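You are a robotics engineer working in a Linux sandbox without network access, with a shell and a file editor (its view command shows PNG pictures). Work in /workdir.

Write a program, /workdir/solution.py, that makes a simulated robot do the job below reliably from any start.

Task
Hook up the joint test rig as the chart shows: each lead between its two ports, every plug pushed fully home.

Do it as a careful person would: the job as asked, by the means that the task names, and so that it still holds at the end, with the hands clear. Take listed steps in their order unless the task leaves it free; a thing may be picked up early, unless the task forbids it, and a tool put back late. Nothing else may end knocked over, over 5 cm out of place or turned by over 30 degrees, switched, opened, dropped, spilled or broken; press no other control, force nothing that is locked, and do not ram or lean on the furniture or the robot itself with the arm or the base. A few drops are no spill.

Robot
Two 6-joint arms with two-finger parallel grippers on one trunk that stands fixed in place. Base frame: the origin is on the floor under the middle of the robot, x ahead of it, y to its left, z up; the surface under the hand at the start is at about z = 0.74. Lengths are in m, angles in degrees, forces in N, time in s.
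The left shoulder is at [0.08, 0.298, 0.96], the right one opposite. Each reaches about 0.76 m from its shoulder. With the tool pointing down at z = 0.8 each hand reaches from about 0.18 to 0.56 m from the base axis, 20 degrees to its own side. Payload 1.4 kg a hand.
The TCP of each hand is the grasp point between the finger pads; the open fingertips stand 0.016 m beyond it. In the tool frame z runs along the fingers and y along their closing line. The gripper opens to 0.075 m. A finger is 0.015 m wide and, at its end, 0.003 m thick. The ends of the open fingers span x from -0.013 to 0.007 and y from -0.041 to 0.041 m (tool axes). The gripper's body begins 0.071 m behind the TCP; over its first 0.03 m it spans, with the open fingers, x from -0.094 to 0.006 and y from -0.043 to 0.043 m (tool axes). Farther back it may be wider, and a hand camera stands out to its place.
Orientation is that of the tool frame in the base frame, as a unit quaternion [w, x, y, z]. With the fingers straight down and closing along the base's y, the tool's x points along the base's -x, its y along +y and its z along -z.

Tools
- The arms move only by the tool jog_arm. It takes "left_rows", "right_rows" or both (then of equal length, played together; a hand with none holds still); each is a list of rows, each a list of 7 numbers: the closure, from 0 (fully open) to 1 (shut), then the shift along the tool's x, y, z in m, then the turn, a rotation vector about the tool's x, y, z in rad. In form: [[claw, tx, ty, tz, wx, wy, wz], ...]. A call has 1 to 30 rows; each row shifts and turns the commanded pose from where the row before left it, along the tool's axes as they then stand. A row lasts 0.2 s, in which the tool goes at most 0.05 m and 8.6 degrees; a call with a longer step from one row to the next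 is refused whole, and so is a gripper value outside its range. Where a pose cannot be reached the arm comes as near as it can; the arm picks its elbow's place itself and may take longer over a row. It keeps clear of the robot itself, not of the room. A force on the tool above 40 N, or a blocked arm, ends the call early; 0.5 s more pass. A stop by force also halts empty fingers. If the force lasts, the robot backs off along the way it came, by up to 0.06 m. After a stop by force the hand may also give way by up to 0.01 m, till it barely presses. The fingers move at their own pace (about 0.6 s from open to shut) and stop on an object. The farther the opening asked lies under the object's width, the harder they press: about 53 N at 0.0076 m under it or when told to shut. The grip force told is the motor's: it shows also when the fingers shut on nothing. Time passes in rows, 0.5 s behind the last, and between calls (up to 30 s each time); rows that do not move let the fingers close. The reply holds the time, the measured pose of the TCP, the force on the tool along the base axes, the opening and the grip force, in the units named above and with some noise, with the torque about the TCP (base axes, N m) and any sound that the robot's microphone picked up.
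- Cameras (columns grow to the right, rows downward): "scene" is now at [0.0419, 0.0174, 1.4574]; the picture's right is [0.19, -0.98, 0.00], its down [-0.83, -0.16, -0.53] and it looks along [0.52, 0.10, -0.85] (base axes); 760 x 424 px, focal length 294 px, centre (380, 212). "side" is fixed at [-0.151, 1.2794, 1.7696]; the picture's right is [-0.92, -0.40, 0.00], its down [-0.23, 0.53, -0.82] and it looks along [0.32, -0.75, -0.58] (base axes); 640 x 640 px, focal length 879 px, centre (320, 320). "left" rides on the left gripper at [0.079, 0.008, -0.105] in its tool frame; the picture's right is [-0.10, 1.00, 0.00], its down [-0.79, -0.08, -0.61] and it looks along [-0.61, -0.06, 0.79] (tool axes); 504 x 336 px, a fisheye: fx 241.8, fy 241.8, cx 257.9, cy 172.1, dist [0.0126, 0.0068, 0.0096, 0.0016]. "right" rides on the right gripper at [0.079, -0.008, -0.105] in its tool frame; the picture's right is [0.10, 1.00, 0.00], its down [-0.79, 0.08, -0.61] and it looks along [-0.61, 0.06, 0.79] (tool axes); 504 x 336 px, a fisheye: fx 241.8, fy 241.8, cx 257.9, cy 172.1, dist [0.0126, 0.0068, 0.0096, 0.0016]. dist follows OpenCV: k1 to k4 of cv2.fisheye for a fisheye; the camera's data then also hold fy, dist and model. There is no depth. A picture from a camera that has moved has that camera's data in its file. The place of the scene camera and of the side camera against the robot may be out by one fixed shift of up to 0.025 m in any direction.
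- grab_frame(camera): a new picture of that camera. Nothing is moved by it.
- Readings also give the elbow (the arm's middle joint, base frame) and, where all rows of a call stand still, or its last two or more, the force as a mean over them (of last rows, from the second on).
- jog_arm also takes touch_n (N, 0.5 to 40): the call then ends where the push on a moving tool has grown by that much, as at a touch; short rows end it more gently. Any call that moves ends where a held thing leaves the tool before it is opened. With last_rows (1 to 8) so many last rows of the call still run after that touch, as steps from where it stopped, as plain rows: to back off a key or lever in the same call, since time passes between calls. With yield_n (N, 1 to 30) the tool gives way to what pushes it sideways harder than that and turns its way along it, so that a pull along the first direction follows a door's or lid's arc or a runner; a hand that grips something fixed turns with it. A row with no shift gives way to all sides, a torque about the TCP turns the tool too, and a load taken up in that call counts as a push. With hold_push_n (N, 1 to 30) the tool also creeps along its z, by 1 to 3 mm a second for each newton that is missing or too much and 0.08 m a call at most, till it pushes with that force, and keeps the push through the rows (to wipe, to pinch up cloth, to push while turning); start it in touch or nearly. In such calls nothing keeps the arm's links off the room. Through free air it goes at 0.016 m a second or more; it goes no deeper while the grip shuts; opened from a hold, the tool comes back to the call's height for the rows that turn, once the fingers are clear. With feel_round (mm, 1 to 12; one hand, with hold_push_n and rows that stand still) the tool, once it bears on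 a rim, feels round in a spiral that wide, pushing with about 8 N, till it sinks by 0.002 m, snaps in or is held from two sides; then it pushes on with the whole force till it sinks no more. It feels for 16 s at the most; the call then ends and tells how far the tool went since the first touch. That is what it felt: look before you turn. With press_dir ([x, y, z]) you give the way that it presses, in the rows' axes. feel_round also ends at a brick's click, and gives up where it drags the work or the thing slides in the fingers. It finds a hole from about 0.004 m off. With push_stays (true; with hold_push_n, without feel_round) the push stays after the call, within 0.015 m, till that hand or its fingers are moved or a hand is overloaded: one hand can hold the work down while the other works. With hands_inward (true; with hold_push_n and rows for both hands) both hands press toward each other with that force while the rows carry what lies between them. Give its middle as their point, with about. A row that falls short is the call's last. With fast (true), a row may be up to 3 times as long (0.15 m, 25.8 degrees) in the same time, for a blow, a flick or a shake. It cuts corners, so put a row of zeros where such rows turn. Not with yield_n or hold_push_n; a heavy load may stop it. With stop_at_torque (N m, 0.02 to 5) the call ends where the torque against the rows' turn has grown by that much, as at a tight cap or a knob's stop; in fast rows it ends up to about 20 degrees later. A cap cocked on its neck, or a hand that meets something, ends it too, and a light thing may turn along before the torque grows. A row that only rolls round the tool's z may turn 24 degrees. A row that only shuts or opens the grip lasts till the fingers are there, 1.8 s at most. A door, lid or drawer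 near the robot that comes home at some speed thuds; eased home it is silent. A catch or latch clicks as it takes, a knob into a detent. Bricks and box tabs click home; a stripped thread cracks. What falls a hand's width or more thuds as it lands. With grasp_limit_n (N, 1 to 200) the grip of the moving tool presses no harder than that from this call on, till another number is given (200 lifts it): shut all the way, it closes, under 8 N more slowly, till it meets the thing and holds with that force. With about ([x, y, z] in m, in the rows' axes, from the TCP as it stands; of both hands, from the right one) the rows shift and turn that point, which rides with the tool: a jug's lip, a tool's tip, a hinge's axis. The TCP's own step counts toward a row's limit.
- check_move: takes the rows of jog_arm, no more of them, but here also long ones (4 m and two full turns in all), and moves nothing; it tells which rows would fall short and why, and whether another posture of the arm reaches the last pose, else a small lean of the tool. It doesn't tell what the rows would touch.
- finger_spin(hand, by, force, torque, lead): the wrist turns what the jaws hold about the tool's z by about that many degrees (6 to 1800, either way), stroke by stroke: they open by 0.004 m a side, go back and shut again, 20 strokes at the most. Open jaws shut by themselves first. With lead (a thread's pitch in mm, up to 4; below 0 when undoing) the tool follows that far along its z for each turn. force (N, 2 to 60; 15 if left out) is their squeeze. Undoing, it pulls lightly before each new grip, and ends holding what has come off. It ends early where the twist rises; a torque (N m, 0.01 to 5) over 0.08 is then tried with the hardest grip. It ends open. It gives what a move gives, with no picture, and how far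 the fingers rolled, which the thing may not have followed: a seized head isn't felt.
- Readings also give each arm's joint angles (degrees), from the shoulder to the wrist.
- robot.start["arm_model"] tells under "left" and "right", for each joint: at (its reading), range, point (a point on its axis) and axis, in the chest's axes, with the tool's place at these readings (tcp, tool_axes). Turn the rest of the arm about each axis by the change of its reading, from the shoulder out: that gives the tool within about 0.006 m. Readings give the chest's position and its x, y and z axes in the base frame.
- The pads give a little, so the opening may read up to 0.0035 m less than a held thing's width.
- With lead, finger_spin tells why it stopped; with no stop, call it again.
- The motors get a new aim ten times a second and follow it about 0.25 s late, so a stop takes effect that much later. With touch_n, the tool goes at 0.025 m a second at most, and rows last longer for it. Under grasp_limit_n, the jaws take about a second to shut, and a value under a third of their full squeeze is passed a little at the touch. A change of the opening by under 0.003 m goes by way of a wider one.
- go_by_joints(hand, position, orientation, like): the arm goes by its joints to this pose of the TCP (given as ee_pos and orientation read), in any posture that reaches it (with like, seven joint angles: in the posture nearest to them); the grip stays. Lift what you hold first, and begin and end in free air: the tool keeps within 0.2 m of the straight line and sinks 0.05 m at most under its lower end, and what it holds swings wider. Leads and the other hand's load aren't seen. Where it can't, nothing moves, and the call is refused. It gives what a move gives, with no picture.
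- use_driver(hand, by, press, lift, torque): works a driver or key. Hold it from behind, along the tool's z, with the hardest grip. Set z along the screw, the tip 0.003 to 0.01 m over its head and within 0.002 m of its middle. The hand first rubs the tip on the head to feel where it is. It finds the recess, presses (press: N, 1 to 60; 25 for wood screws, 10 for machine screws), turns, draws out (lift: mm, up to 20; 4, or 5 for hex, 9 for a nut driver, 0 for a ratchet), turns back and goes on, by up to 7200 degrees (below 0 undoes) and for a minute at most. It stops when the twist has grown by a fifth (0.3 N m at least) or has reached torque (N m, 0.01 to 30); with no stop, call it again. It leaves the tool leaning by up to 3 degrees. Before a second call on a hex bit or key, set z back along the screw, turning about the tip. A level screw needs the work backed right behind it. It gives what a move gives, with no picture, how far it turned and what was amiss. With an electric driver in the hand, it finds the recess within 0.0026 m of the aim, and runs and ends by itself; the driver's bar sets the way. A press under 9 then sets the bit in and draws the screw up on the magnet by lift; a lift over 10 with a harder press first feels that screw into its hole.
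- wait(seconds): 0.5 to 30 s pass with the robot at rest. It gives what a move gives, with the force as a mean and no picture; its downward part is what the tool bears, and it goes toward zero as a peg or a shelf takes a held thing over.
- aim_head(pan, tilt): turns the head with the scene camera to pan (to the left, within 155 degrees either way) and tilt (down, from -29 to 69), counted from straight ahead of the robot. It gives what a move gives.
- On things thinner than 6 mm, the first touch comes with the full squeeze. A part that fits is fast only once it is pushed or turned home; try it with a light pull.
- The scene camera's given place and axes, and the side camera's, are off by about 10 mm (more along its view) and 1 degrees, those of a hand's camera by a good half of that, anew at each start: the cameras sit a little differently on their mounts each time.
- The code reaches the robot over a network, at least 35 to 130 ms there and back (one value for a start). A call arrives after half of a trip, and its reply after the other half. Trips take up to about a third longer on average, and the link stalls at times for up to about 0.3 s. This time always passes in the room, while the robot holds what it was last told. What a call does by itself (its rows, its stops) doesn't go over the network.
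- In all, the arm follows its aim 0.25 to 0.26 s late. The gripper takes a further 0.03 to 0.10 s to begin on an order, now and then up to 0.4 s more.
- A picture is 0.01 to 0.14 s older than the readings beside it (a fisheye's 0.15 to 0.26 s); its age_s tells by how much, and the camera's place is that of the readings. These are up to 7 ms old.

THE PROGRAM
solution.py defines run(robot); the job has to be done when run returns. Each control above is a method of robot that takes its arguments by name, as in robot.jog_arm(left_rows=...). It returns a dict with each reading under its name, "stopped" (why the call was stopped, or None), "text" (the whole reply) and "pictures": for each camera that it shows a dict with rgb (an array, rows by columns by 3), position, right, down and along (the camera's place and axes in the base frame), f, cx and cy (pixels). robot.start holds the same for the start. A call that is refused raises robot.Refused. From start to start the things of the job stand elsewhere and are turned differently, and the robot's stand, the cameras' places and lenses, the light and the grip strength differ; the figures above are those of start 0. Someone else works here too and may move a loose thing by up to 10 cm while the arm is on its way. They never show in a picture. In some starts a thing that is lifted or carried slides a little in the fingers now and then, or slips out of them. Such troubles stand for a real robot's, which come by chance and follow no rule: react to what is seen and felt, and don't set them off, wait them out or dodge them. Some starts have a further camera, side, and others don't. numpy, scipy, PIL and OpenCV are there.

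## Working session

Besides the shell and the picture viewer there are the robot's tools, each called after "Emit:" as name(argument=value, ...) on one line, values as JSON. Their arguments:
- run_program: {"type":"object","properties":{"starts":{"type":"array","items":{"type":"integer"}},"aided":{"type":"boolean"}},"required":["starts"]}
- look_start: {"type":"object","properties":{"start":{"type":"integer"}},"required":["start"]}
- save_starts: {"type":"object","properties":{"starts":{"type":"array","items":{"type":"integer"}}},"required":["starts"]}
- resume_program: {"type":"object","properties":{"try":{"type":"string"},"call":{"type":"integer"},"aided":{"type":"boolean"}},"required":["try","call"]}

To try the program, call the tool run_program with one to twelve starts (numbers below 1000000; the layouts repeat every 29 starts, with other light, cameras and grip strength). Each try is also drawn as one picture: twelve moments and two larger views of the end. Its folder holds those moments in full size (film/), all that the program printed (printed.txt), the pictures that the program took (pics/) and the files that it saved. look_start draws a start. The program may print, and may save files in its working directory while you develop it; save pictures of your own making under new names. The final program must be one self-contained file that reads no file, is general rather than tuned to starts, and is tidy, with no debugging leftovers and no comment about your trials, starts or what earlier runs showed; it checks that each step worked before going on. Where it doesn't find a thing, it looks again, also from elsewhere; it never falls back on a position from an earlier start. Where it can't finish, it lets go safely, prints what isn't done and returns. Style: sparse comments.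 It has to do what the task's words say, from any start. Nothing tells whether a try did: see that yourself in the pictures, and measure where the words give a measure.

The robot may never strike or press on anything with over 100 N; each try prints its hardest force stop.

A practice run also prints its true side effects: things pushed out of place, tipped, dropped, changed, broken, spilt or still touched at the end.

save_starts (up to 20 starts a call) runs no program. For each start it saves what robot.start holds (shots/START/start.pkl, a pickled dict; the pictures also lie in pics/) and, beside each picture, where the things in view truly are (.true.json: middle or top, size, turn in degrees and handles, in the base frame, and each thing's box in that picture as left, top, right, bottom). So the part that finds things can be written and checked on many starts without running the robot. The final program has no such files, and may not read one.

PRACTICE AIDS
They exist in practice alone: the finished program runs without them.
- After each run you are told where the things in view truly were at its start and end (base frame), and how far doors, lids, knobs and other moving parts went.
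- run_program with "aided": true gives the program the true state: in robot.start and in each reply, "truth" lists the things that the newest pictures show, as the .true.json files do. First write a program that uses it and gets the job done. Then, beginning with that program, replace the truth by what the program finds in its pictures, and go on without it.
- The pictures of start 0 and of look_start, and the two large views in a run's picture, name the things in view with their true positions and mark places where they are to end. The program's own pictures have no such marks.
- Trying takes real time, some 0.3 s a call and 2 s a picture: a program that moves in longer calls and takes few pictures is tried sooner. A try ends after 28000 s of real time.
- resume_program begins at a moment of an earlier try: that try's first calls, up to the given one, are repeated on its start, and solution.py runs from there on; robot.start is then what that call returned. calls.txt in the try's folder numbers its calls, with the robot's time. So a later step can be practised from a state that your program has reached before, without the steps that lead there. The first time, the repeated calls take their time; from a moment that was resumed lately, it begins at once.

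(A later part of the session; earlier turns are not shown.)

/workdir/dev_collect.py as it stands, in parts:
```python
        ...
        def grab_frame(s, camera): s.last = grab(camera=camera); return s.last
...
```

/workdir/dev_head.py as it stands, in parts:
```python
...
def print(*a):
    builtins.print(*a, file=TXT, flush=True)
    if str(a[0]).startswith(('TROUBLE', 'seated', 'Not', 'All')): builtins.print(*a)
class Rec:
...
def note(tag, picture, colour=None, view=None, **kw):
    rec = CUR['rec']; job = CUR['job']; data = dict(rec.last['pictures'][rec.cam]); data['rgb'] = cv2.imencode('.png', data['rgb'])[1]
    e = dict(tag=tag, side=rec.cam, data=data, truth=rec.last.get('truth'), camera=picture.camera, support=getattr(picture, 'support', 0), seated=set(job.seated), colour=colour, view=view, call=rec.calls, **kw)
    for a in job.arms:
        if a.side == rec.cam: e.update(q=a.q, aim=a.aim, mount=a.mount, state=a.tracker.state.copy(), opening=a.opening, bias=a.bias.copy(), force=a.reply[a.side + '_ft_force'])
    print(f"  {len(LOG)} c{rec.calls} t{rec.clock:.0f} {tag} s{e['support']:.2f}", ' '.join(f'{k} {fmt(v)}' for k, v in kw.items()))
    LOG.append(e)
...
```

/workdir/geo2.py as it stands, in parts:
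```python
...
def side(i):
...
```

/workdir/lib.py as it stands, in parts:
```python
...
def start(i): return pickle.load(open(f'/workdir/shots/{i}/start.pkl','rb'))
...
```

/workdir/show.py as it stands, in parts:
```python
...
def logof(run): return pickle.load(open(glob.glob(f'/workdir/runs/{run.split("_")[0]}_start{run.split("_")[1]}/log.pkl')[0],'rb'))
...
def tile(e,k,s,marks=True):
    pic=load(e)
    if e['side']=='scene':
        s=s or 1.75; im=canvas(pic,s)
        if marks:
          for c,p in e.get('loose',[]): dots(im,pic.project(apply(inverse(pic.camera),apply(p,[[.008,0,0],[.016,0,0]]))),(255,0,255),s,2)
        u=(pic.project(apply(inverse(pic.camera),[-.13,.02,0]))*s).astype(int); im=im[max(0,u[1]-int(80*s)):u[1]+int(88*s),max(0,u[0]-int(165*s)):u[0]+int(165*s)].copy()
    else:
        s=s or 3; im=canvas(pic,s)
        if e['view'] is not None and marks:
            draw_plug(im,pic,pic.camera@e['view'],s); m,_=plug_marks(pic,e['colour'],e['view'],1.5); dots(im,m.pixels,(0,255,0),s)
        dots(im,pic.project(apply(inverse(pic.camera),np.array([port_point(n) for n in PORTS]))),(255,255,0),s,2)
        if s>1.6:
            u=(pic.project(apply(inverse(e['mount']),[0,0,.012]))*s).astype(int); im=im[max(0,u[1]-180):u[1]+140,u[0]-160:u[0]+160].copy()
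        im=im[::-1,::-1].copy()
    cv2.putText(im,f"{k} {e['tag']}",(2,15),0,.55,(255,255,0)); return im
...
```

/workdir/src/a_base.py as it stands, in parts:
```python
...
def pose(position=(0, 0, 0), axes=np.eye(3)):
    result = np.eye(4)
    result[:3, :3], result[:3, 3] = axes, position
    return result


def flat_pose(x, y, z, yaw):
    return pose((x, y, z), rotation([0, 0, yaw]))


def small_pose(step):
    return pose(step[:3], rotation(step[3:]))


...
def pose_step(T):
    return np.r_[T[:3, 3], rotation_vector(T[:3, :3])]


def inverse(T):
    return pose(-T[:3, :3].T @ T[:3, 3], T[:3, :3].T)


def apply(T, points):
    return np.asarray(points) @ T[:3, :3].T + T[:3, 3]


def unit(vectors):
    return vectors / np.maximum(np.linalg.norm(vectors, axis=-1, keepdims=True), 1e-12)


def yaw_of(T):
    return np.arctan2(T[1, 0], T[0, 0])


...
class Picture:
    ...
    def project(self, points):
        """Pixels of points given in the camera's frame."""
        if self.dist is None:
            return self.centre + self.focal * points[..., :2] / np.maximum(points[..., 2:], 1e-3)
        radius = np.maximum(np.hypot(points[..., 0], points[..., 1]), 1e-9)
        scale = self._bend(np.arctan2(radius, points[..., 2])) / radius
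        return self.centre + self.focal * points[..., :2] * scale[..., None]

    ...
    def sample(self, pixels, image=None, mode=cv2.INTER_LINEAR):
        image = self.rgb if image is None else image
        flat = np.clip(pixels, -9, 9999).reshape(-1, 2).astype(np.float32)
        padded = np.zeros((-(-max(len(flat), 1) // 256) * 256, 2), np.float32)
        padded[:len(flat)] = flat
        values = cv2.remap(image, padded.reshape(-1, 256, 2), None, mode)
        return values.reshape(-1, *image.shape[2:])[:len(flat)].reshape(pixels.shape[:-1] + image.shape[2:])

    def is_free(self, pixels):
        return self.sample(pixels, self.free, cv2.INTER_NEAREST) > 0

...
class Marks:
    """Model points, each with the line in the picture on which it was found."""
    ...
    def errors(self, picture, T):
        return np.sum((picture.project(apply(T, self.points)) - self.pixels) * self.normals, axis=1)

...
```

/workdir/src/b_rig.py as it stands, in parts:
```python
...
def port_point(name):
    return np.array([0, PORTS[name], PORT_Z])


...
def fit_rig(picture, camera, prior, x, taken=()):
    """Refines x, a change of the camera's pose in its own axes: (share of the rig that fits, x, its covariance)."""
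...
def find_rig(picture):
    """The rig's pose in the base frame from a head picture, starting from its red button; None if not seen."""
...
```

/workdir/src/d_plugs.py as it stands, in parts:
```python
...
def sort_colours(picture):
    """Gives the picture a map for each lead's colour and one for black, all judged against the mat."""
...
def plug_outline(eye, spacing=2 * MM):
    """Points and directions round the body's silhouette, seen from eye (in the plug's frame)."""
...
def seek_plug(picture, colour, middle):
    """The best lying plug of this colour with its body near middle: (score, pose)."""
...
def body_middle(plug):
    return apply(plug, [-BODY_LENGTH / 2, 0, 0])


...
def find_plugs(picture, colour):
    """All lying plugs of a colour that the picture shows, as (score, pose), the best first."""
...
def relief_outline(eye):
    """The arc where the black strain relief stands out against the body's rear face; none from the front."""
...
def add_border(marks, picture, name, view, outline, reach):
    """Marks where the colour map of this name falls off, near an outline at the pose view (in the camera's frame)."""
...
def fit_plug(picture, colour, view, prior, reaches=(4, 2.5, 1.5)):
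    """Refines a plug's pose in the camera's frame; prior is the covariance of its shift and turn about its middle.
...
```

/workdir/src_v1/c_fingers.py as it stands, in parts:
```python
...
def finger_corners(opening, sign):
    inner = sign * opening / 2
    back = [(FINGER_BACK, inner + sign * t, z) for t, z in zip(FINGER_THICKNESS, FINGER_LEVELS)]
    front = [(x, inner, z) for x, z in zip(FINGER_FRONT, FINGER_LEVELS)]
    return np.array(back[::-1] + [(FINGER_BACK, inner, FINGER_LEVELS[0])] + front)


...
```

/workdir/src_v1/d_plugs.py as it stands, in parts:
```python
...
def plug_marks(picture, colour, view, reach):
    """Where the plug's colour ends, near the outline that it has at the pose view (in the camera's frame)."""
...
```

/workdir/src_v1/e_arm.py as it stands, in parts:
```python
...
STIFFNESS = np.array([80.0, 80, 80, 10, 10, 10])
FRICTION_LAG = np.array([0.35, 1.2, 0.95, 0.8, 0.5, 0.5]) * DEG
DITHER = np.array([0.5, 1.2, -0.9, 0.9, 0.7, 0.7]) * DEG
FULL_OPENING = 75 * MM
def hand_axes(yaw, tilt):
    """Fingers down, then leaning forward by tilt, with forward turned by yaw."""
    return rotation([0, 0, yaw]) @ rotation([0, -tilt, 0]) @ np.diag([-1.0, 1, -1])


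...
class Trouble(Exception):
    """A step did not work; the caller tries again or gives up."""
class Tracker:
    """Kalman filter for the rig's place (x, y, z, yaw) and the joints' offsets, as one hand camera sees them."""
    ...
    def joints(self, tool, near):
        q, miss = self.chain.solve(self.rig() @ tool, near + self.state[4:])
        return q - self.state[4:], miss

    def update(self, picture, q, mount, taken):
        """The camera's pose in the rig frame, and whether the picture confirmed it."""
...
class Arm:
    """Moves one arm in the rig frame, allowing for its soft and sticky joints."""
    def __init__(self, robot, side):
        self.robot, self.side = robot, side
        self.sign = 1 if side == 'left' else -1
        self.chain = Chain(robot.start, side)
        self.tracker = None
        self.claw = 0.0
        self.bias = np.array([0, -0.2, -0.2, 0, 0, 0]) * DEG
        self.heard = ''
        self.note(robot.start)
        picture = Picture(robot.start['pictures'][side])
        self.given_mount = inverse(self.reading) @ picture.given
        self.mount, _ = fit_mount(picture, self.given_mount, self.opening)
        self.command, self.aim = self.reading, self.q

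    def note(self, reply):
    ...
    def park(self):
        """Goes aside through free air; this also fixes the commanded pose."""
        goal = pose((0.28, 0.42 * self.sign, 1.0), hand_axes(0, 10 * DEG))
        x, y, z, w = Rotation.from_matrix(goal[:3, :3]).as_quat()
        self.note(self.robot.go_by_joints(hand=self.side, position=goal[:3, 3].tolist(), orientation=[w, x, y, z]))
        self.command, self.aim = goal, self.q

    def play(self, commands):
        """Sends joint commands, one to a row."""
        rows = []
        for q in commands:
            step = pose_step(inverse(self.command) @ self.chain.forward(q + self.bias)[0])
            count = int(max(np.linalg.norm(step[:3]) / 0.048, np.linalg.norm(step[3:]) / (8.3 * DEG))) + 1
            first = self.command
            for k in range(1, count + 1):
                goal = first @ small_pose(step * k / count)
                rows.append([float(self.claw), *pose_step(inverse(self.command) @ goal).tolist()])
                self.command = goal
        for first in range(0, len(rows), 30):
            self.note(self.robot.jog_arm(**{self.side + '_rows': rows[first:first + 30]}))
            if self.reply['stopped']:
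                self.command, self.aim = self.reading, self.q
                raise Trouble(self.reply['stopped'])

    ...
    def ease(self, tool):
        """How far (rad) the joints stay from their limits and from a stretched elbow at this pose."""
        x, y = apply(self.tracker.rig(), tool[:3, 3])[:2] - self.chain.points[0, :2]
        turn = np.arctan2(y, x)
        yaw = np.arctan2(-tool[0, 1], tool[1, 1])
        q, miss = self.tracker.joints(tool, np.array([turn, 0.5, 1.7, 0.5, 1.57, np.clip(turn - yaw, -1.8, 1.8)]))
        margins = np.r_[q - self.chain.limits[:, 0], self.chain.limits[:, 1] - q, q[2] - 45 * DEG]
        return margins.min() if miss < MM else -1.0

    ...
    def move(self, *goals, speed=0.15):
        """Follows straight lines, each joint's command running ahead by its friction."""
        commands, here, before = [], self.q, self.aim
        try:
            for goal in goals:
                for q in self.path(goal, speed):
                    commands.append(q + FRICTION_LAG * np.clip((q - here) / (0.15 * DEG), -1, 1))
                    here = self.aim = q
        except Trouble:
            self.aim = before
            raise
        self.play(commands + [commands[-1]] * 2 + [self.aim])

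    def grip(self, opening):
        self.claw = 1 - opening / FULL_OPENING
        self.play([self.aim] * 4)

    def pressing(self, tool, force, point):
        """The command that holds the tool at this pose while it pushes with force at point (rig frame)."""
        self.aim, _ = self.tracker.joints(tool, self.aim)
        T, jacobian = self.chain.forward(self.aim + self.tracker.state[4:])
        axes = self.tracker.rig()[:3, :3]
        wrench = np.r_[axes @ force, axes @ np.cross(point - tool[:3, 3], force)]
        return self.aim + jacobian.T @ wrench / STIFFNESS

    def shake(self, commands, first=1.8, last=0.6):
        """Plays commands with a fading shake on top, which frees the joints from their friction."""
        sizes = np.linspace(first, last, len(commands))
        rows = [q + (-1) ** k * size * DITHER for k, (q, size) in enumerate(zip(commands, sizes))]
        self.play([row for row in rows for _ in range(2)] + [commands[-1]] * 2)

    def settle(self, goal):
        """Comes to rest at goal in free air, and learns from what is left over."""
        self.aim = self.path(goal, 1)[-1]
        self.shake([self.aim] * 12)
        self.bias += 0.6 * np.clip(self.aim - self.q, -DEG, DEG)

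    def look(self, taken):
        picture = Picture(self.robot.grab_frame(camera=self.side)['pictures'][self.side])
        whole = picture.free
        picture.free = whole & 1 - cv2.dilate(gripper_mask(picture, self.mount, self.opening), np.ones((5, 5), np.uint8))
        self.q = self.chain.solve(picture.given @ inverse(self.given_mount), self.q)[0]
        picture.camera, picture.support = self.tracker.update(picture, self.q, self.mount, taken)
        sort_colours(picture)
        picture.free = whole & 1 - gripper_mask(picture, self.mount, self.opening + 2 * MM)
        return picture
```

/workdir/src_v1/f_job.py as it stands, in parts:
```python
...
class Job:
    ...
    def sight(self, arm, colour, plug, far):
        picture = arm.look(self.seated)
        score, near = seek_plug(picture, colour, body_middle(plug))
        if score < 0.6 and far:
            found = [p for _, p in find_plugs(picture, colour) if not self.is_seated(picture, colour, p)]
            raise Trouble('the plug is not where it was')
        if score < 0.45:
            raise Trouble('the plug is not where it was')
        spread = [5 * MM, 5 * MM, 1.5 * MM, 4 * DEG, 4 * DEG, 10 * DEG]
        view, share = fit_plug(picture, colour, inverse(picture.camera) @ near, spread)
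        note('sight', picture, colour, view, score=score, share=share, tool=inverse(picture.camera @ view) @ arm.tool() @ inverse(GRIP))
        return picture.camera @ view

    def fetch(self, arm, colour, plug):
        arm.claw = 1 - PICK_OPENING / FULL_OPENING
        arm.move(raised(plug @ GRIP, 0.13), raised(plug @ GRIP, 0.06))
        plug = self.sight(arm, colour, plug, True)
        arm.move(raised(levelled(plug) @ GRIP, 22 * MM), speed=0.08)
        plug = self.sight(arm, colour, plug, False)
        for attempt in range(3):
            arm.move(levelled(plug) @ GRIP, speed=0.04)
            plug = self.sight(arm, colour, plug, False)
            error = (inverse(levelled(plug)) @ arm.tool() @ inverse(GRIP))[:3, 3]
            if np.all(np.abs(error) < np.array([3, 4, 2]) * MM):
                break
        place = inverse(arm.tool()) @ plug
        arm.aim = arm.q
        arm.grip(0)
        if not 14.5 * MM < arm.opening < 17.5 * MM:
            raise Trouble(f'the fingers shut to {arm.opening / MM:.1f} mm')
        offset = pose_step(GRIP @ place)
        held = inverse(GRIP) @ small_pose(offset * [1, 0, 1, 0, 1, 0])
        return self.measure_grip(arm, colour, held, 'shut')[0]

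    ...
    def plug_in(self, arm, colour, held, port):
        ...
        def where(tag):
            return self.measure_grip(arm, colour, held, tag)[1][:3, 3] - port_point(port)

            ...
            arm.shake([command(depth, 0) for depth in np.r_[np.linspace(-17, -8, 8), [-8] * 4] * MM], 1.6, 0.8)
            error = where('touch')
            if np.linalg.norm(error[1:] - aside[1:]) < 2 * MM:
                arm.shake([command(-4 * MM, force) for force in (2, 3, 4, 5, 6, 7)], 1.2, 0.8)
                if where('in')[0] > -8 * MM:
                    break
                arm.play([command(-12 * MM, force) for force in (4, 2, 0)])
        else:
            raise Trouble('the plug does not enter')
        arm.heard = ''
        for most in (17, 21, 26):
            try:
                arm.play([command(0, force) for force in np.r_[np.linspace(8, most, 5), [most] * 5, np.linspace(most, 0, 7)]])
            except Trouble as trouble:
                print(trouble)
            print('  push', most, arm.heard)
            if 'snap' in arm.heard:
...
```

```bash
cd /workdir && python - <<'EOF'
def sub(f,a,b,n=1):
    s=open(f).read(); assert s.count(a)>=1,(f,a); open(f,'w').write(s.replace(a,b) if n==0 else s.replace(a,b,n))
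E='src/e_arm.py'
sub(E,"FRICTION_LAG = np.array([0.35, 1.2, 0.95, 0.8, 0.5, 0.5]) * DEG","FRICTION_LAG = np.array([0.38, 1.25, 1.0, 0.8, 0.62, 0.55]) * DEG\nSAG = np.array([0, -0.12, 0, -0.2, 0, 0]) * DEG")
sub(E,"        self.bias = np.array([0, -0.2, -0.2, 0, 0, 0]) * DEG\n","        self.lag = np.zeros(6)\n")
sub(E,"q + self.bias)","q + SAG)")
sub(E,"        self.command, self.aim = goal, self.q\n","        self.command, self.aim, self.lag = goal, self.q, np.zeros(6)\n")
sub(E,"                self.command, self.aim = self.reading, self.q\n                raise","                self.command, self.aim, self.lag = self.reading, self.q, np.zeros(6)\n                raise")
sub(E,"q[2] - 45 * DEG]","q[2] - 52 * DEG]")
sub(E,"""        self.play(commands + [commands[-1]] * 2 + [self.aim])

    def grip(self, opening):
        self.claw = 1 - opening / FULL_OPENING
        self.play([self.aim] * 4)
""","""        self.lag = np.zeros(6)
        self.play(commands + [commands[-1]] * 2 + [self.aim])

    def creep(self, goal, gain=0.7):
        \"\"\"One short, exact step: the command runs ahead by what the joints fell short on the steps before.\"\"\"
        before, self.aim = self.aim, self.tracker.joints(goal, self.aim)[0]
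        way = np.sign(self.aim - self.q) * (np.abs(self.aim - self.q) > 0.2 * DEG)
        lag = self.lag + gain * (before - self.q) * np.any(self.lag)
        lag = np.where(way * lag < 0.6 * FRICTION_LAG * np.abs(way), 0.85 * way * FRICTION_LAG, lag)
        self.lag = np.clip(lag, -2 * FRICTION_LAG, 2 * FRICTION_LAG)
        self.play([before + (self.aim - before) * share + self.lag for share in (0.4, 0.8, 1)])

    def set_opening(self, opening):
        self.claw = 1 - opening / FULL_OPENING

    def grip(self, opening):
        self.set_opening(opening)
        self.aim, self.lag = self.q, np.zeros(6)
        self.play([self.aim] * 4)
""")
s=open(E).read(); i=s.index("    def settle("); j=s.index("    def look(")
open(E,'w').write(s[:i]+s[j:])
sub(E,"def shake(self, commands, first=1.8, last=0.6):","def shake(self, commands):")
sub(E,"np.linspace(first, last, len(commands))","np.linspace(1.0, 0.8, len(commands))")
sub(E,"        picture.camera, picture.support =","        picture.expected = self.tool() @ self.mount\n        picture.camera, picture.support =")
EOF
cat > src/f_grips.py <<'EOF'


# ---------------------------------------------------------------- ways to hold a plug

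def hand_points():
    """Points on the outside of the hand with its fingers a little open, in the tool frame."""
    fingers = [finger_corners(28 * MM, sign) for sign in (1, -1)]
    fingers += [(corners[1:] + corners[:-1]) / 2 for corners in fingers]
    body = itertools.product(np.linspace(-95, 8, 8), np.linspace(-43, 43, 7), (-49, -70, -100))
    camera = itertools.product((30, 50, 70, 92), (-18, 0, 18), (-120, -95))
    return np.vstack(fingers + [np.array([*body, *camera]) * MM])


HAND_POINTS = hand_points()


def clearance(tool, seated):
    """The least distance from the hand to the rig and to the plugs that are in it."""
    boxes = np.array(BULK + [((-0.06, PORTS[name] - HALF_WIDTH, 0.024), (0, PORTS[name] + HALF_WIDTH, PORT_Z + HALF_WIDTH))
                             for name in seated])
    points = apply(tool, HAND_POINTS)[:, None]
    return np.maximum(boxes[:, 0] - points, points - boxes[:, 1]).max(2).min()


class Grip:
    """The hand's pose on a lying plug, with the fingertips' lowest corner at x = corner in the plug's frame."""

    def __init__(self, corner, tilt, flipped=False, tail=False):
        axes = hand_axes(np.pi * flipped, tilt)
        tip = np.array([corner, 0, (3 if tail else 5.5) * MM - HALF_WIDTH])
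        self.tool = pose(tip - axes @ (FINGER_BACK, 0, FINGER_LEVELS[0]), axes)
        self.tail = tail
        self.inserts = tilt > 30 * DEG and not flipped and not tail
        self.opening = (17 if tail else 27) * MM
        self.widths = np.array([2.5, 9] if tail else [14.5, 17.5]) * MM
        span = np.linspace(-17 * MM * np.tan(tilt), 11 * MM + 12 * MM * np.tan(40 * DEG - tilt), 7)
        self.span = corner + (-1 if flipped else 1) * span
        self.cost = abs(corner + 19 * MM) / (20 * MM) if self.inserts else 0.5 + flipped + tail

    def clutter(self, picture, colour, plug):
        """How much of other plugs and cables lies where the fingers have to go."""
        def seen(names, ys, z):
            points = apply(plug, [[(x, y, z) for y in ys] for x in self.span])
            pixels = picture.project(apply(inverse(picture.camera), points))
            return (np.max([picture.sample(pixels, picture.maps[name]) for name in names], 0) * picture.is_free(pixels)).mean(1)

        aside = self.opening / 2 + np.array([-1, 1.5, 4]) * MM
        sides = [seen(LEAD_COLOURS, sign * aside, 3 * MM) for sign in (1, -1)]
        others = [name for name in LEAD_COLOURS if name != colour]
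        above = seen(others, np.array([-3, 0, 3]) * MM, (5 if self.tail else 10) * MM)
        return 8 * above.mean() + sum(0.7 * side.mean() + 5 * (side ** 3).mean() for side in sides)


GRIPS = ([Grip(x * MM, 35 * DEG) for x in (-19, -15, -23, -27)]
         + [Grip(x * MM, 10 * DEG) for x in (-21, -12, -29)]
         + [Grip(x * MM, tilt * DEG, flipped=True) for x, tilt in ((-10, 10), (-20, 10), (-12, 35))]
         + [Grip(-42.5 * MM, 35 * DEG, tail=True), Grip(-33.5 * MM, 3 * DEG, flipped=True, tail=True)])
EOF
git mv 2>/dev/null; rm src/f_job.py; cat > src/g_job.py <<'EOF'


# ---------------------------------------------------------------- the job

PUSH_WAY = np.array([1, 0, -0.2])
ENTRY_OFFSETS = np.array([(0, 0, 0), (0, 0, 0), (0, 0, -1.5), (0, 0, 1.5), (0, 1.5, 0), (0, -1.5, 0)]) * MM
UNSEEN = np.diag([5 * MM, 5 * MM, 1.3 * MM, 4 * DEG, 5 * DEG, 10 * DEG]) ** 2


def raised(T, height):
    return pose((0, 0, height)) @ T


def lying(middle, yaw):
    return flat_pose(*middle, yaw) @ pose((BODY_LENGTH / 2, 0, 0))


def levelled(plug):
    return lying(body_middle(plug), yaw_of(plug))


def ramp(value, start, end):
    return np.clip((value - start) / (end - start), 0, 1)


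class Plug:
    def __init__(self, colour, place):
        self.colour, self.pose = colour, place
        self.covariance = UNSEEN
        self.anchored = True

    @property
    def middle(self):
        return body_middle(self.pose)

    def is_near(self, other, distance):
        return self.colour == other.colour and np.linalg.norm((self.middle - other.middle)[:2]) < distance


class Moved(Trouble):
    """The plug does not lie as the plan assumed."""


class Job:
    def __init__(self, robot):
        self.robot = robot
        self.arms = [Arm(robot, 'left'), Arm(robot, 'right')]
        self.seated = set()
        self.failures, self.sighted = [], []
        self.head = self.scene = None
        self.loose = []

    # ------------------------------------------------------------ looking

    def locate_rig(self):
        for arm in self.arms:
            arm.park()
        for pan, tilt in ((0, 55), (0, 48), (12, 60), (-12, 52)):
            self.robot.aim_head(pan=pan, tilt=tilt)
            picture = Picture(self.robot.grab_frame(camera='scene')['pictures']['scene'])
            rig = find_rig(picture)
            if rig is not None:
                break
        else:
            raise Trouble('the rig was not found')
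        camera = inverse(rig) @ picture.given
        self.head = camera @ small_pose(fit_rig(picture, camera, np.diag([8 * MM] * 3 + [DEG] * 3) ** 2, np.zeros(6))[1])
        for arm in self.arms:
            arm.tracker = Tracker(arm.chain, rig)
            self.calibrate(arm)

    def calibrate(self, arm):
        """Looks at the rig from a few sides, till the hand camera has pinned it down twice."""
        arm.set_opening(40 * MM)
        good = 0
        for x, y, z, tilt in ((-0.2, 0.1, 0.13, 15), (-0.12, 0.14, 0.1, 35), (-0.17, 0.04, 0.12, 25), (-0.15, 0.2, 0.15, 10)):
            arm.move(pose((x, y * arm.sign, z), hand_axes(0, tilt * DEG)), speed=0.22)
            good += arm.look(self.seated).support > 0
            if good == 2:
                break
        arm.move(raised(arm.tool(), 0.06))
        arm.park()
        if not good:
            raise Trouble(f'the {arm.side} hand camera does not find the rig')

    def is_seated(self, picture, colour, place):
        """Whether what looks like a lying plug is one in its port."""
        eye = picture.camera[:3, 3]
        ray = unit(body_middle(place) - eye)
        return any(np.linalg.norm(np.cross(ray, body_middle(pose(port_point(port))) - eye)) < 14 * MM
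                   for port in self.seated & set(CHART[colour]))

    def survey(self):
        self.scene = Picture(self.robot.grab_frame(camera='scene')['pictures']['scene'])
        self.scene.camera = self.head
        sort_colours(self.scene)
        self.loose = []
        for colour, ports in CHART.items():
            count = len(set(ports) - self.seated)
            if count:
                found = [place for _, place in find_plugs(self.scene, colour) if not self.is_seated(self.scene, colour, place)]
                for plug in [Plug(colour, place) for place in found[:count]]:
                    known = [p for p in self.sighted if p.is_near(plug, 10 * MM)]
                    self.loose.append(Plug(colour, known[-1].pose) if known else plug)
        note('survey', self.scene, loose=[(p.colour, p.pose) for p in self.loose])

    def refit(self, picture, plug, reaches):
        view, covariance, body, relief = fit_plug(
            picture, plug.colour, inverse(picture.camera) @ plug.pose, plug.covariance, reaches)
        note('sight', picture, plug.colour, view, body=body, relief=relief, plug=picture.camera @ view, tool=inverse(picture.camera @ view) @ picture.camera @ inverse(CUR['arm'].mount) @ inverse(CUR['grip'].tool))
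        if body + 0.4 * relief < 0.5:
            return False
        plug.pose, plug.anchored = picture.camera @ view, picture.support > 0
        plug.covariance = covariance + np.diag([0.6 * MM] * 3 + [0.7 * DEG] * 3) ** 2
        return True

    def first_sight(self, arm, plug):
        """Finds the plug anew from above."""
        picture = arm.look(self.seated)
        score, place = seek_plug(picture, plug.colour, plug.middle)
        if score < 0.55:
            found = [p for _, p in find_plugs(picture, plug.colour) if not self.is_seated(picture, plug.colour, p)]
            place = min(found, key=lambda p: np.linalg.norm(body_middle(p) - plug.middle), default=None)
            if place is None or np.linalg.norm(body_middle(place) - plug.middle) > 0.03:
                note('lost', picture, score=score)
                raise Moved('the plug is not where it was')
        plug.pose, plug.covariance = place, UNSEEN + np.diag([0, 0, 4 * MM * (picture.support == 0), 0, 0, 0]) ** 2
        if not self.refit(picture, plug, (4, 2.5, 1.5)):
            raise Trouble('the plug is not clearly seen')
        self.sighted.append(Plug(plug.colour, levelled(plug.pose)))
        return picture

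    def next_sight(self, arm, plug):
        picture = arm.look(self.seated)
        if not plug.anchored:
            plug.pose = picture.camera @ inverse(picture.expected) @ plug.pose
        if not self.refit(picture, plug, (4, 2.5, 1.5)):
            plug.covariance = plug.covariance + UNSEEN / 3
            if not self.refit(picture, plug, (10, 6, 3, 1.5)):
                raise Moved('the plug was lost from sight')

    def measure_grip(self, arm, colour, held, spread):
        """The plug's pose in the hand and in the rig frame."""
        picture = arm.look(self.seated)
        view = inverse(arm.mount) @ held
        marks = Marks()
        add_border(marks, picture, 'black', view, relief_outline(inverse(view)[:3, 3]), 3)
        if spread > 1 or len(marks.points) < 6 or np.median(np.abs(marks.errors(picture, view))) > 0.6:
            for reaches, scale in (((4, 2.5, 1.5), spread), ((10, 6, 3, 1.5), 3)):
                prior = np.diag([0.6 * MM * scale, 0.5 * MM, 0.7 * MM * scale, 0.5 * DEG, 2 * DEG * scale, 0.5 * DEG]) ** 2
                fitted, _, body, relief = fit_plug(picture, colour, view, prior, reaches)
                note('refit', picture, colour, fitted, body=body, relief=relief, change=inverse(view) @ fitted)
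                if relief > 0.7 and body > 0.1 * scale:
                    break
            else:
                raise Trouble('the plug has slipped')
            view = fitted
        note('held', picture, colour, view, held=CUR['grip'].tool @ arm.mount @ view, plug=picture.camera @ view)
        return arm.mount @ view, picture.camera @ view

    # ------------------------------------------------------------ handling

    def fetch(self, arm, plug, grips):
        """Takes the plug with the best of these grips; gives the grip and the plug's pose in the hand."""
        CUR.update(arm=arm, grip=grips[0])
        arm.set_opening(grips[0].opening)
        above = levelled(plug.pose) @ grips[0].tool
        arm.move(raised(above, 0.13), raised(above, 0.06), speed=0.2)
        picture = self.first_sight(arm, plug)
        cost, grip = min(((self.grip_cost(picture, arm, plug, grip), grip) for grip in grips), key=lambda item: item[0])
        print('  grip', GRIPS.index(grip), round(cost, 2)); CUR['grip'] = grip
        if cost == np.inf:
            raise Moved('the plug lies otherwise')

        def goal(height):
            return raised(levelled(plug.pose) @ grip.tool, height * MM + max(0, HALF_WIDTH - plug.middle[2]) * plug.anchored)

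        arm.set_opening(grip.opening)
        arm.move(goal(24), speed=0.08)
        self.next_sight(arm, plug)
        for height in (17, 11, 6):
            arm.creep(goal(height))
        self.next_sight(arm, plug)
        for height in (3, 0.7, 0, 0, 0):
            arm.creep(goal(height))
            error = (inverse(levelled(plug.pose)) @ arm.tool() @ inverse(grip.tool))[:3, 3]
            print('  creep', height, error / MM)
            if height < 1 and np.all(np.abs(error) < np.array([2, 3, 1.2]) * MM):
                break
        if error[2] > 4.5 * MM:
            raise Trouble('the fingers rest on something')
        place = pose_step(grip.tool @ inverse(arm.tool()) @ plug.pose)
        arm.grip(0)
        print('  width', arm.opening / MM)
        if not grip.widths[0] < arm.opening < grip.widths[1]:
            raise Trouble(f'the fingers shut to {arm.opening / MM:.1f} mm')
        return grip, inverse(grip.tool) @ small_pose(place * [1, 0, 1, 0, 1, 0])

    def carry(self, arm, held, goal, height):
        """Takes the held plug to goal by way of this height, clear of the rig."""
        first = arm.tool() @ held
        places = [raised(first, min(20 * MM, height - first[2, 3]))]
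        for end in (levelled(first), goal):
            place = raised(end, height - end[2, 3])
            place[0, 3] = min(place[0, 3], -50 * MM)
            places.append(place)
        if min(clearance(places[0] @ inverse(held), self.seated), 0.005) < min(clearance(arm.tool(), self.seated), 0.005):
            places[0] = pose((-25 * MM, 0, 0)) @ raised(first, 3 * MM)
        arm.move(*[place @ inverse(held) for place in places + [goal]], speed=0.08)

    def lay_down(self, arm, plug, held, height):
        place = self.choose_place(arm, plug, held)
        print('  lay down at', fmt(place))
        self.carry(arm, held, raised(place, min(20 * MM, height - HALF_WIDTH)), height)
        arm.move(raised(place, 4 * MM) @ inverse(held), speed=0.025)

    def let_go(self, arm):
        if arm.opening < 20 * MM and arm.claw > 0.9:
            arm.grip(arm.opening + 10 * MM)
        tool = arm.tool()
        arm.move(pose((-8 * MM, 0, 30 * MM)) @ tool, pose((-30 * MM, 0, max(0.17 - tool[2, 3], 0.04))) @ tool)
        arm.park()

    def push(self, arm, held, place, forces):
        """Commands that keep the held plug level at place while it pushes with each of these forces."""
        return [arm.pressing(pose(place) @ inverse(held), force * PUSH_WAY, place + (6 * MM, 0, 0)) for force in forces]

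    def enter(self, arm, colour, held, port):
        """Gets the nose into the port, on a line along which the shoulder keeps turning one way."""
        radial = port_point(port) - apply(inverse(arm.tracker.rig()), arm.chain.points[0])
        angle = np.arctan2(radial[1], radial[0])
        way = np.array([1, -np.copysign(np.tan(max(0, 20 * DEG - abs(angle))), angle), 0])
        for offset in ENTRY_OFFSETS:
            mouth = port_point(port) + offset

            def goal(depth):
                return pose(mouth + depth * MM * way - (NOSE_LENGTH, 0, 0)) @ inverse(held)

            if not 24 * DEG < np.arcsin(goal(0)[0, 2]) < 45 * DEG:
                raise Trouble('the plug sits askew in the fingers')
            arm.move(goal(-24), speed=0.05)
            for depth in (-18, -14, -10):
                arm.creep(goal(depth))
            held, _ = self.measure_grip(arm, colour, held, 1)
            for depth in (-7, -4, -2):
                arm.creep(goal(depth))
            print('  before', ((arm.tool() @ held)[:3, 3] - port_point(port)) / MM)
            arm.creep(goal(2), 0.5)
            print('  land', ((arm.tool() @ held)[:3, 3] - port_point(port)) / MM)
            arm.play([q + arm.lag for q in self.push(arm, held, mouth - (8 * MM, 0, 0), (1, 2, 3, 4, 5))])
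            arm.shake(self.push(arm, held, mouth - (6 * MM, 0, 0), (5, 6, 7, 7, 7)))
            pushed, place = self.measure_grip(arm, colour, held, 1)
            if place[0, 3] > -8.3 * MM:
                return pushed
            arm.play(self.push(arm, held, mouth - (15 * MM, 0, 0), (4, 2, 0, -1, -1, 0)))
            ray = unit(inverse(arm.mount)[:3, :3].T @ (inverse(arm.mount) @ pushed)[:3, 3])
            held = pose(-np.clip(place[0, 3] + NOSE_LENGTH - 0.3 * MM, -3 * MM, 3 * MM) * ray) @ pushed
        raise Trouble('the plug does not enter')

    def push_home(self, arm, colour, held, port):
        home = port_point(port) - (1.5 * MM, 0, 0)
        arm.heard = ''
        for most in (21, 25, 30):
            arm.play(self.push(arm, held, home, np.r_[np.linspace(8, most, 5), [most] * 5, np.linspace(most, 0, 7)]))
            print('  push', most, arm.heard)
            if 'snap' in arm.heard:
                break
        arm.play(self.push(arm, held, home, (-2, -4, -5, -5, -5, -5)))
        depth = self.measure_grip(arm, colour, held, 1)[1][0, 3]
        if depth < (-5.5 if 'snap' in arm.heard else -2) * MM:
            arm.play(self.push(arm, held, home - (20 * MM, 0, 0), (-5, -5, -3, 0)))
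            raise Trouble('the plug did not latch')
        self.seated.add(port)
        arm.play(self.push(arm, held, home, (0, 4, 8, 12, 12, 12, 8, 4, 0)))

    def handle(self, arm, plug, grips, port):
        """Puts a plug into its port, or with no port given, lays it where it can be taken better."""
        grip, held = self.fetch(arm, plug, grips)
        if port is None:
            self.lay_down(arm, plug, held, (18 if grip.tail else 40) * MM)
            return
        try:
            held, _ = self.measure_grip(arm, plug.colour, held, 2)
            height = np.interp(abs(plug.pose[1, 3] - PORTS[port]), (0.03, 0.12), (0.06, 0.1))
            self.carry(arm, held, pose(port_point(port) - (40 * MM, 0, 0)), height)
            held, _ = self.measure_grip(arm, plug.colour, held, 1)
            held = self.enter(arm, plug.colour, held, port)
            self.push_home(arm, plug.colour, held, port)
        except Trouble as trouble:
            if port not in self.seated and arm.opening > 2 * MM:
                print('  giving up:', trouble)
                if (arm.tool() @ held)[0, 3] > -25 * MM:
                    arm.move(pose((-25 * MM, 0, 0)) @ arm.tool(), speed=0.04)
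                self.lay_down(arm, plug, held, 50 * MM)
            raise

    # ------------------------------------------------------------ planning

    def free_ports(self, colour):
        return [port for port in CHART[colour] if port not in self.seated]

    def reach_cost(self, arm, tool):
        room = clearance(tool, self.seated)
        ease = arm.ease(tool) if room > MM else -1
        return np.inf if ease < 2 * DEG else 1.5 * ramp(ease, 25 * DEG, 0) ** 2 + 2 * ramp(room, 6 * MM, 0)

    def grip_cost(self, picture, arm, plug, grip):
        place = levelled(plug.pose)
        failed = sum(0.7 + 1.5 * (grip in grips and arm is other) for other, p, grips in self.failures if p.is_near(plug, 20 * MM))
        return grip.cost + failed + grip.clutter(picture, plug.colour, place) + self.reach_cost(arm, place @ grip.tool)

    def blocks(self, middle, port):
        """How much a plug lying here would be in the way of this port's plug and cable."""
        return ramp(abs(middle[1] - PORTS[port]), 0.035, 0.015) * np.interp(middle[0], (-0.2, -0.11, -0.07), (0.7, 1.5, 4))

    def upset_cost(self, plug, port):
        """How much taking this plug to this port would disturb the other loose plugs."""
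        cost = 0
        low, high = sorted((plug.middle[1], PORTS[port]))
        for other in self.loose:
            if other is not plug:
                x, y, _ = other.middle
                cost += self.blocks(other.middle, port)
                if other.colour == plug.colour:
                    cost += 15 * max(0, np.hypot(x + 0.03, y - PORTS[port]) - 0.19) + 1.5 * (low < y < high)
                else:
                    cost += (low < y < high) * np.interp(x, (-0.16, -0.08), (0.9, 0.3))
        return cost

    def choose(self):
        """The next step, as (arm, plug, grips, port)."""
        straight = [grip for grip in GRIPS if grip.inserts]
        steps = []
        for plug in self.loose:
            own = np.inf
            for arm in self.arms:
                ports = {port: self.reach_cost(arm, pose(port_point(port)) @ GRIPS[0].tool) for port in self.free_ports(plug.colour)}
                if min(ports.values()) < np.inf:
                    taking = min(self.grip_cost(self.scene, arm, plug, grip) for grip in straight)
                    own = min(own, taking)
                    steps += [(taking + cost + self.upset_cost(plug, port), arm, plug, straight, port) for port, cost in ports.items()]
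            others = set(PORTS) - self.seated - set(CHART[plug.colour])
            if own > 2.5 or any(self.blocks(plug.middle, port) > 2.5 for port in others):
                for arm in self.arms:
                    costs = [self.grip_cost(self.scene, arm, plug, grip) for grip in GRIPS]
                    grip = GRIPS[int(np.argmin(costs))]
                    alike = [g for g in GRIPS if g.tail == grip.tail and np.allclose(g.tool[:3, :3], grip.tool[:3, :3])]
                    steps.append((3 + min(costs), arm, plug, sorted(alike, key=lambda g: g is not grip), None))
        best = min(steps, key=lambda step: step[0], default=[np.inf])
        print('  options', sorted((round(s[0], 1), s[1].side[0], s[2].colour, s[4]) for s in steps if s[0] < np.inf and s[4])[:5], 'best', round(best[0], 1))
        return best[1:] if best[0] < np.inf else None

    def choose_place(self, arm, plug, held):
        """Where to lay the held plug so that it can next be taken straight to a port."""
        here = body_middle(arm.tool() @ held)
        ports = self.free_ports(plug.colour)
        others = [p for p in self.loose if p is not plug]
        patch = np.array(list(itertools.product(np.arange(-40, 25, 5), np.arange(-20, 21, 5), [5]))) * MM
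        clutter = np.max([self.scene.maps[name] for name in LEAD_COLOURS if name != plug.colour], axis=0)
        places = []
        for x, y in itertools.product((-0.075, -0.1, -0.125), np.arange(-0.3, 0.33, 0.011)):
            middle = np.array([x, y, HALF_WIDTH])
            cost = 6 * min(abs(y - PORTS[port]) for port in ports) + 5 * np.linalg.norm((middle - here)[:2])
            cost += 8 * self.scene.sample(self.scene.project(apply(inverse(self.head), middle + patch)), clutter).mean()
            cost += sum(self.blocks(middle, port) * (1 if port in self.seated else 0.2) for port in set(PORTS) - set(ports))
            cost += 2 * ramp(np.linalg.norm((middle - plug.middle)[:2]), 0.04, 0.02)
            for other in others:
                distance = np.linalg.norm(middle - other.middle)
                cost += 4 * ramp(distance, 0.06, 0.03) + 15 * max(0, distance - 0.19) * (other.colour == plug.colour)
            places += [(cost + abs(yaw) / 30, lying(middle, yaw * DEG)) for yaw in (0, 30, -30, 60, -60, 90, -90)]
        best = (np.inf, lying((min(here[0], -0.07), here[1], HALF_WIDTH), yaw_of(arm.tool() @ held)))
        takers = [a for a in self.arms if any(a.ease(pose(port_point(port)) @ GRIPS[0].tool) > 2 * DEG for port in ports)]
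        for cost, place in sorted(places, key=lambda item: item[0])[:500]:
            if cost > best[0]:
                break
            cost += self.reach_cost(arm, place @ inverse(held))
            if cost < best[0]:
                cost += min([6] + [self.reach_cost(taker, place @ GRIPS[0].tool) for taker in takers])
                best = min(best, (cost, place), key=lambda item: item[0])
        return best[1]

    def work(self):
        self.locate_rig()
        for _ in range(24):
            self.survey()
            step = self.choose()
            if step is None:
                break
            arm, plug, grips, port = step
            print(arm.side, plug.colour, port, fmt(plug.pose))
            try:
                self.handle(arm, plug, grips, port)
                self.sighted = []
            except Trouble as trouble:
                print('TROUBLE', arm.side, plug.colour, port, str(trouble)[:90])
                self.failures.append((arm, plug, grips))
            self.let_go(arm)
        print('seated', len(self.seated), 'missing', set(PORTS) - self.seated)


def run(robot):
    Job(robot).work()
EOF
sed -i "s/bias=a.bias.copy(), //" dev_head.py; sed -i "s/^    if str(a\[0\]).startswith(('TROUBLE', 'seated', 'Not', 'All'))/    if str(a[0]).startswith(('seated', 'Not', 'All'))/" dev_head.py
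python - <<'EOF'
s=open('/workdir/show.py').read()
s=s.replace("m,_=plug_marks(pic,e['colour'],e['view'],1.5)","m=Marks(); eye=inverse(e['view'])[:3,3]; add_border(m,pic,e['colour'],e['view'],plug_outline(eye,1.5*MM),1.5); add_border(m,pic,'black',e['view'],relief_outline(eye),1.5)")
open('/workdir/show.py','w').write(s)
EOF
sh mk.sh; cat > t18.py <<'EOF'
from show import *
class R: pass
CUR={}
def fmt(T): return ''
def note(*a,**k): pass
import lib; lib.note=note; lib.CUR=CUR; lib.fmt=fmt
for run,i in (('014_0',0),('014_5',5),('014_6',6),('014_9',9),('014_16',16)):
    L=logof(run); r=R(); r.start=start(i); j=Job(r); e=L[0]
    d=dict(e['data']); d['rgb']=cv2.imdecode(d['rgb'],1)
    r.grab_frame=lambda camera: dict(pictures=dict(scene=d))
    j.head=pose((0,0,-.0015))@e['camera']; rig=Picture(d).given@inverse(j.head)
    for a in j.arms: a.tracker=Tracker(a.chain,flat_pose(*L[1]['state'][:4]))
    t=time.time(); j.survey(); t1=time.time(); s=j.choose(); print(run,len(j.loose),s[0].side,s[1].colour,s[3],t1-t,time.time()-t1)
    for p in j.loose: print('   ',p.colour,(p.middle[:2]/MM).round(),round(yaw_of(p.pose)/DEG),np.array([[j.grip_cost(j.scene,a,p,g) for g in GRIPS] for a in j.arms]).min(0).round(1))
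print(clearance(pose(port_point('X3'))@GRIPS[0].tool,{'X2','X4'}),[round(clearance(pose(port_point(p))@g.tool,set())/MM,1) for p in ('MOTOR','X1','STOP') for g in GRIPS[:4]])
EOF
python t18.py
```

```text
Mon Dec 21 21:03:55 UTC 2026
  options [(np.float64(0.5), 'l', 'grey', 'BRAKE'), (np.float64(2.1), 'l', 'grey', 'BRAKE'), (np.float64(2.3), 'r', 'yellow', 'STOP'), (np.float64(2.5), 'l', 'blue', 'X5'), (np.float64(3.2), 'l', 'green', 'X2')] best 0.5
014_0 10 left grey BRAKE 1.8300466537475586 2.2783756256103516
    orange [-154.  -10.] 9 [1.  1.3 1.2 1.3 1.6 3.6 1.6 inf inf inf 4.5 inf]
    orange [-167.   69.] 9 [1.1 1.3 1.4 1.7 1.6 3.7 1.6 inf inf inf 4.2 inf]
    green [-118. -169.] 15 [0.  0.2 0.2 0.4 0.5 2.5 0.5 inf inf inf 1.7 inf]
    green [-125.  -91.] 15 [0.  0.2 0.2 0.4 0.5 2.3 0.5 inf inf inf 1.5 inf]
    grey [-152.  212.] 12 [0.1 0.2 0.3 0.5 0.5 0.5 0.5 inf inf inf 2.1 inf]
    grey [-169.  290.] 9 [0.1 0.3 0.3 0.5 0.6 0.6 0.6 inf inf inf 2.5 inf]
    yellow [ -56. -252.] -33 [1.1 1.7 0.9 1.2 2.1 3.6 1.1 inf inf inf 4.2 inf]
    yellow [ -98. -321.] -33 [0.8 1.4 0.8 1.5 1.8 4.2 1.  inf inf inf 4.8 inf]
    blue [-49.  75.] -33 [0.8 1.  0.9 0.9 3.  inf 2.9 inf inf inf 2.3 inf]
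    blue [-92.   6.] -33 [0.2 0.4 0.4 0.6 0.7 1.  0.8 inf inf inf 2.  inf]
  options [(np.float64(1.2), 'r', 'blue', 'X5'), (np.float64(1.5), 'l', 'orange', 'X1'), (np.float64(1.6), 'l', 'blue', 'X5'), (np.float64(2.3), 'r', 'orange', 'X1'), (np.float64(2.7), 'r', 'blue', 'X5')] best 1.2
014_5 10 right blue X5 2.0331506729125977 3.3026583194732666
    orange [-58. 159.] -18 [1.7 2.  1.9 2.3 inf inf inf inf inf inf 4.9 inf]
    orange [-77.  87.] -15 [1.5 1.8 1.6 1.9 2.  4.7 2.  inf inf inf 4.8 6.8]
    green [-148. -174.] -30 [0.  0.2 0.2 0.4 0.5 2.6 0.5 inf inf inf 1.5 3.4]
    green [ -95. -113.] -33 [0.  0.2 0.2 0.4 0.5 2.1 0.5 inf 2.4 inf 1.5 3. ]
    grey [-123.  247.] 39 [0.  0.2 0.2 0.4 0.5 0.5 0.5 inf inf inf 1.7 inf]
    grey [-157.  303.] 36 [0.1 0.3 0.3 0.5 0.5 0.5 0.5 inf inf inf 1.8 inf]
    yellow [ -64. -223.] -3 [2.9 3.1 3.3 3.7 inf inf inf inf inf inf 4.8 inf]
    yellow [ -70. -303.] -6 [3.7 3.8 3.9 4.  4.1 4.4 4.1 inf inf inf 4.4 inf]
    blue [-91. -38.] 21 [0.  0.2 0.2 0.4 0.5 1.4 0.5 inf inf inf 1.6 inf]
    blue [-109.   29.] 18 [0.  0.2 0.2 0.4 0.5 1.6 0.5 inf inf inf 1.6 inf]
  options [(np.float64(1.5), 'l', 'grey', 'BRAKE'), (np.float64(3.3), 'l', 'green', 'X2'), (np.float64(3.9), 'l', 'orange', 'MOTOR'), (np.float64(3.9), 'r', 'yellow', 'STOP'), (np.float64(4.3), 'l', 'grey', 'BRAKE')] best 1.5
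014_6 10 left grey BRAKE 1.9577655792236328 4.038109302520752
    orange [-171.  166.] 3 [1.4 1.8 1.3 1.4 2.1 5.  1.6 inf inf inf 5.1 inf]
    orange [-137.   97.] 3 [0.7 0.9 0.9 1.2 1.1 3.  1.3 inf inf inf 3.6 inf]
    green [-58. -11.] 0 [0.  0.2 0.2 0.4 inf inf inf inf inf inf 1.6 inf]
    green [-59. -92.] -3 [0.  0.2 0.2 0.4 1.5 3.4 0.6 inf inf inf 1.6 inf]
    grey [-124.  275.] 15 [0.  0.2 0.2 0.4 0.5 0.5 0.5 inf inf inf 1.9 inf]
    grey [-122.  188.] 6 [0.1 0.3 0.3 1.  0.5 0.5 0.6 inf inf inf 3.6 inf]
    yellow [ -66. -339.] 24 [5.5 5.1 6.1 6.6 5.3 6.  6.1 inf inf inf 8.4 inf]
    yellow [ -96. -267.] 24 [3.9 4.1 3.9 4.  4.4 4.7 4.3 inf inf inf 4.4 inf]
    blue [-54.  94.] -15 [0.2 0.4 0.4 0.5 1.5 2.9 1.5 inf inf inf 2.  inf]
    blue [-87.  38.] -9 [0.1 0.3 0.3 0.5 0.6 1.8 0.6 inf inf inf 1.7 inf]
  options [(np.float64(1.2), 'l', 'orange', 'X1'), (np.float64(2.5), 'l', 'grey', 'X3'), (np.float64(2.5), 'l', 'orange', 'MOTOR'), (np.float64(3.2), 'l', 'grey', 'X3'), (np.float64(3.4), 'l', 'yellow', 'X4')] best 1.2
014_9 10 left orange X1 1.7201142311096191 2.537245512008667
    orange [-76. 176.] 9 [1.1 1.5 1.2 1.6 inf inf 1.6 inf inf inf 4.  inf]
    orange [-58.  97.] 9 [1.2 1.3 1.3 1.4 2.4 5.1 2.5 inf inf inf 4.1 inf]
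    green [-55. -88.] -21 [0.  0.2 0.2 0.4 inf inf 2.1 inf inf inf 1.7 3.9]
    green [ -81. -163.] -18 [0.  0.3 0.2 0.4 inf inf 1.  inf inf inf 1.6 inf]
    grey [-192.  221.] 12 [0.3 0.4 0.5 0.7 0.6 0.5 0.6 inf inf inf 2.7 inf]
    grey [-167.  133.] 6 [0.1 0.3 0.3 0.6 0.6 0.5 0.7 inf inf inf 3.2 inf]
    yellow [-148. -199.] 0 [2.2 2.4 2.4 2.8 2.7 3.8 2.6 inf inf inf 4.4 inf]
    yellow [-137. -123.] 0 [1.8 2.1 2.1 2.9 2.3 3.5 2.2 inf inf inf 5.6 inf]
    blue [-127.  -27.] -33 [0.1 0.3 0.3 0.5 0.6 2.2 0.6 inf inf inf 1.9 inf]
    blue [-77.  41.] -30 [0.4 0.5 0.5 0.7 0.8 1.7 0.9 inf inf inf 2.1 inf]
  options [(np.float64(0.3), 'l', 'green', 'X2'), (np.float64(0.5), 'l', 'grey', 'BRAKE'), (np.float64(1.4), 'r', 'blue', 'X5'), (np.float64(1.6), 'l', 'blue', 'X5'), (np.float64(2.0), 'l', 'grey', 'BRAKE')] best 0.3
014_16 10 left green X2 1.6241192817687988 3.200585126876831
    orange [-99. 139.] -30 [3.  3.2 3.3 3.4 3.1 4.6 3.2 inf inf inf 4.1 inf]
    orange [-142.   92.] -30 [2.1 2.4 2.1 2.3 2.9 4.3 2.7 inf inf inf 4.6 inf]
    green [-160.  -23.] 27 [0.  0.2 0.2 0.5 0.5 2.6 0.5 inf inf inf 2.6 inf]
    green [-125.  -95.] 24 [0.1 0.3 0.2 0.4 0.6 2.7 0.6 inf inf inf 1.7 inf]
    grey [-88. 283.] 12 [0.1 0.3 0.3 0.5 0.7 inf 0.6 inf inf inf 2.2 inf]
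    grey [-72. 219.] 15 [0.  0.2 0.2 0.4 inf inf inf inf inf inf 2.  inf]
    yellow [ -53. -278.] 9 [2.8 3.  3.  3.4 3.3 3.7 3.2 inf inf inf 5.1 inf]
    yellow [ -40. -356.] 9 [2.2 2.3 2.5 3.4 2.5 4.  2.6 inf inf inf 6.7 inf]
    blue [-57. -87.] -6 [0.  0.2 0.2 0.4 2.5 inf 2.1 inf inf inf 1.7 inf]
    blue [-56.  -6.] -3 [0.  0.2 0.2 0.4 1.7 3.4 1.5 inf inf inf 1.7 inf]
0.007574869046353579 [np.float64(4.6), np.float64(0.6), np.float64(8.6), np.float64(8.8), np.float64(7.6), np.float64(3.6), np.float64(11.6), np.float64(15.6), np.float64(7.6), np.float64(3.6), np.float64(11.6), np.float64(15.6)]
```

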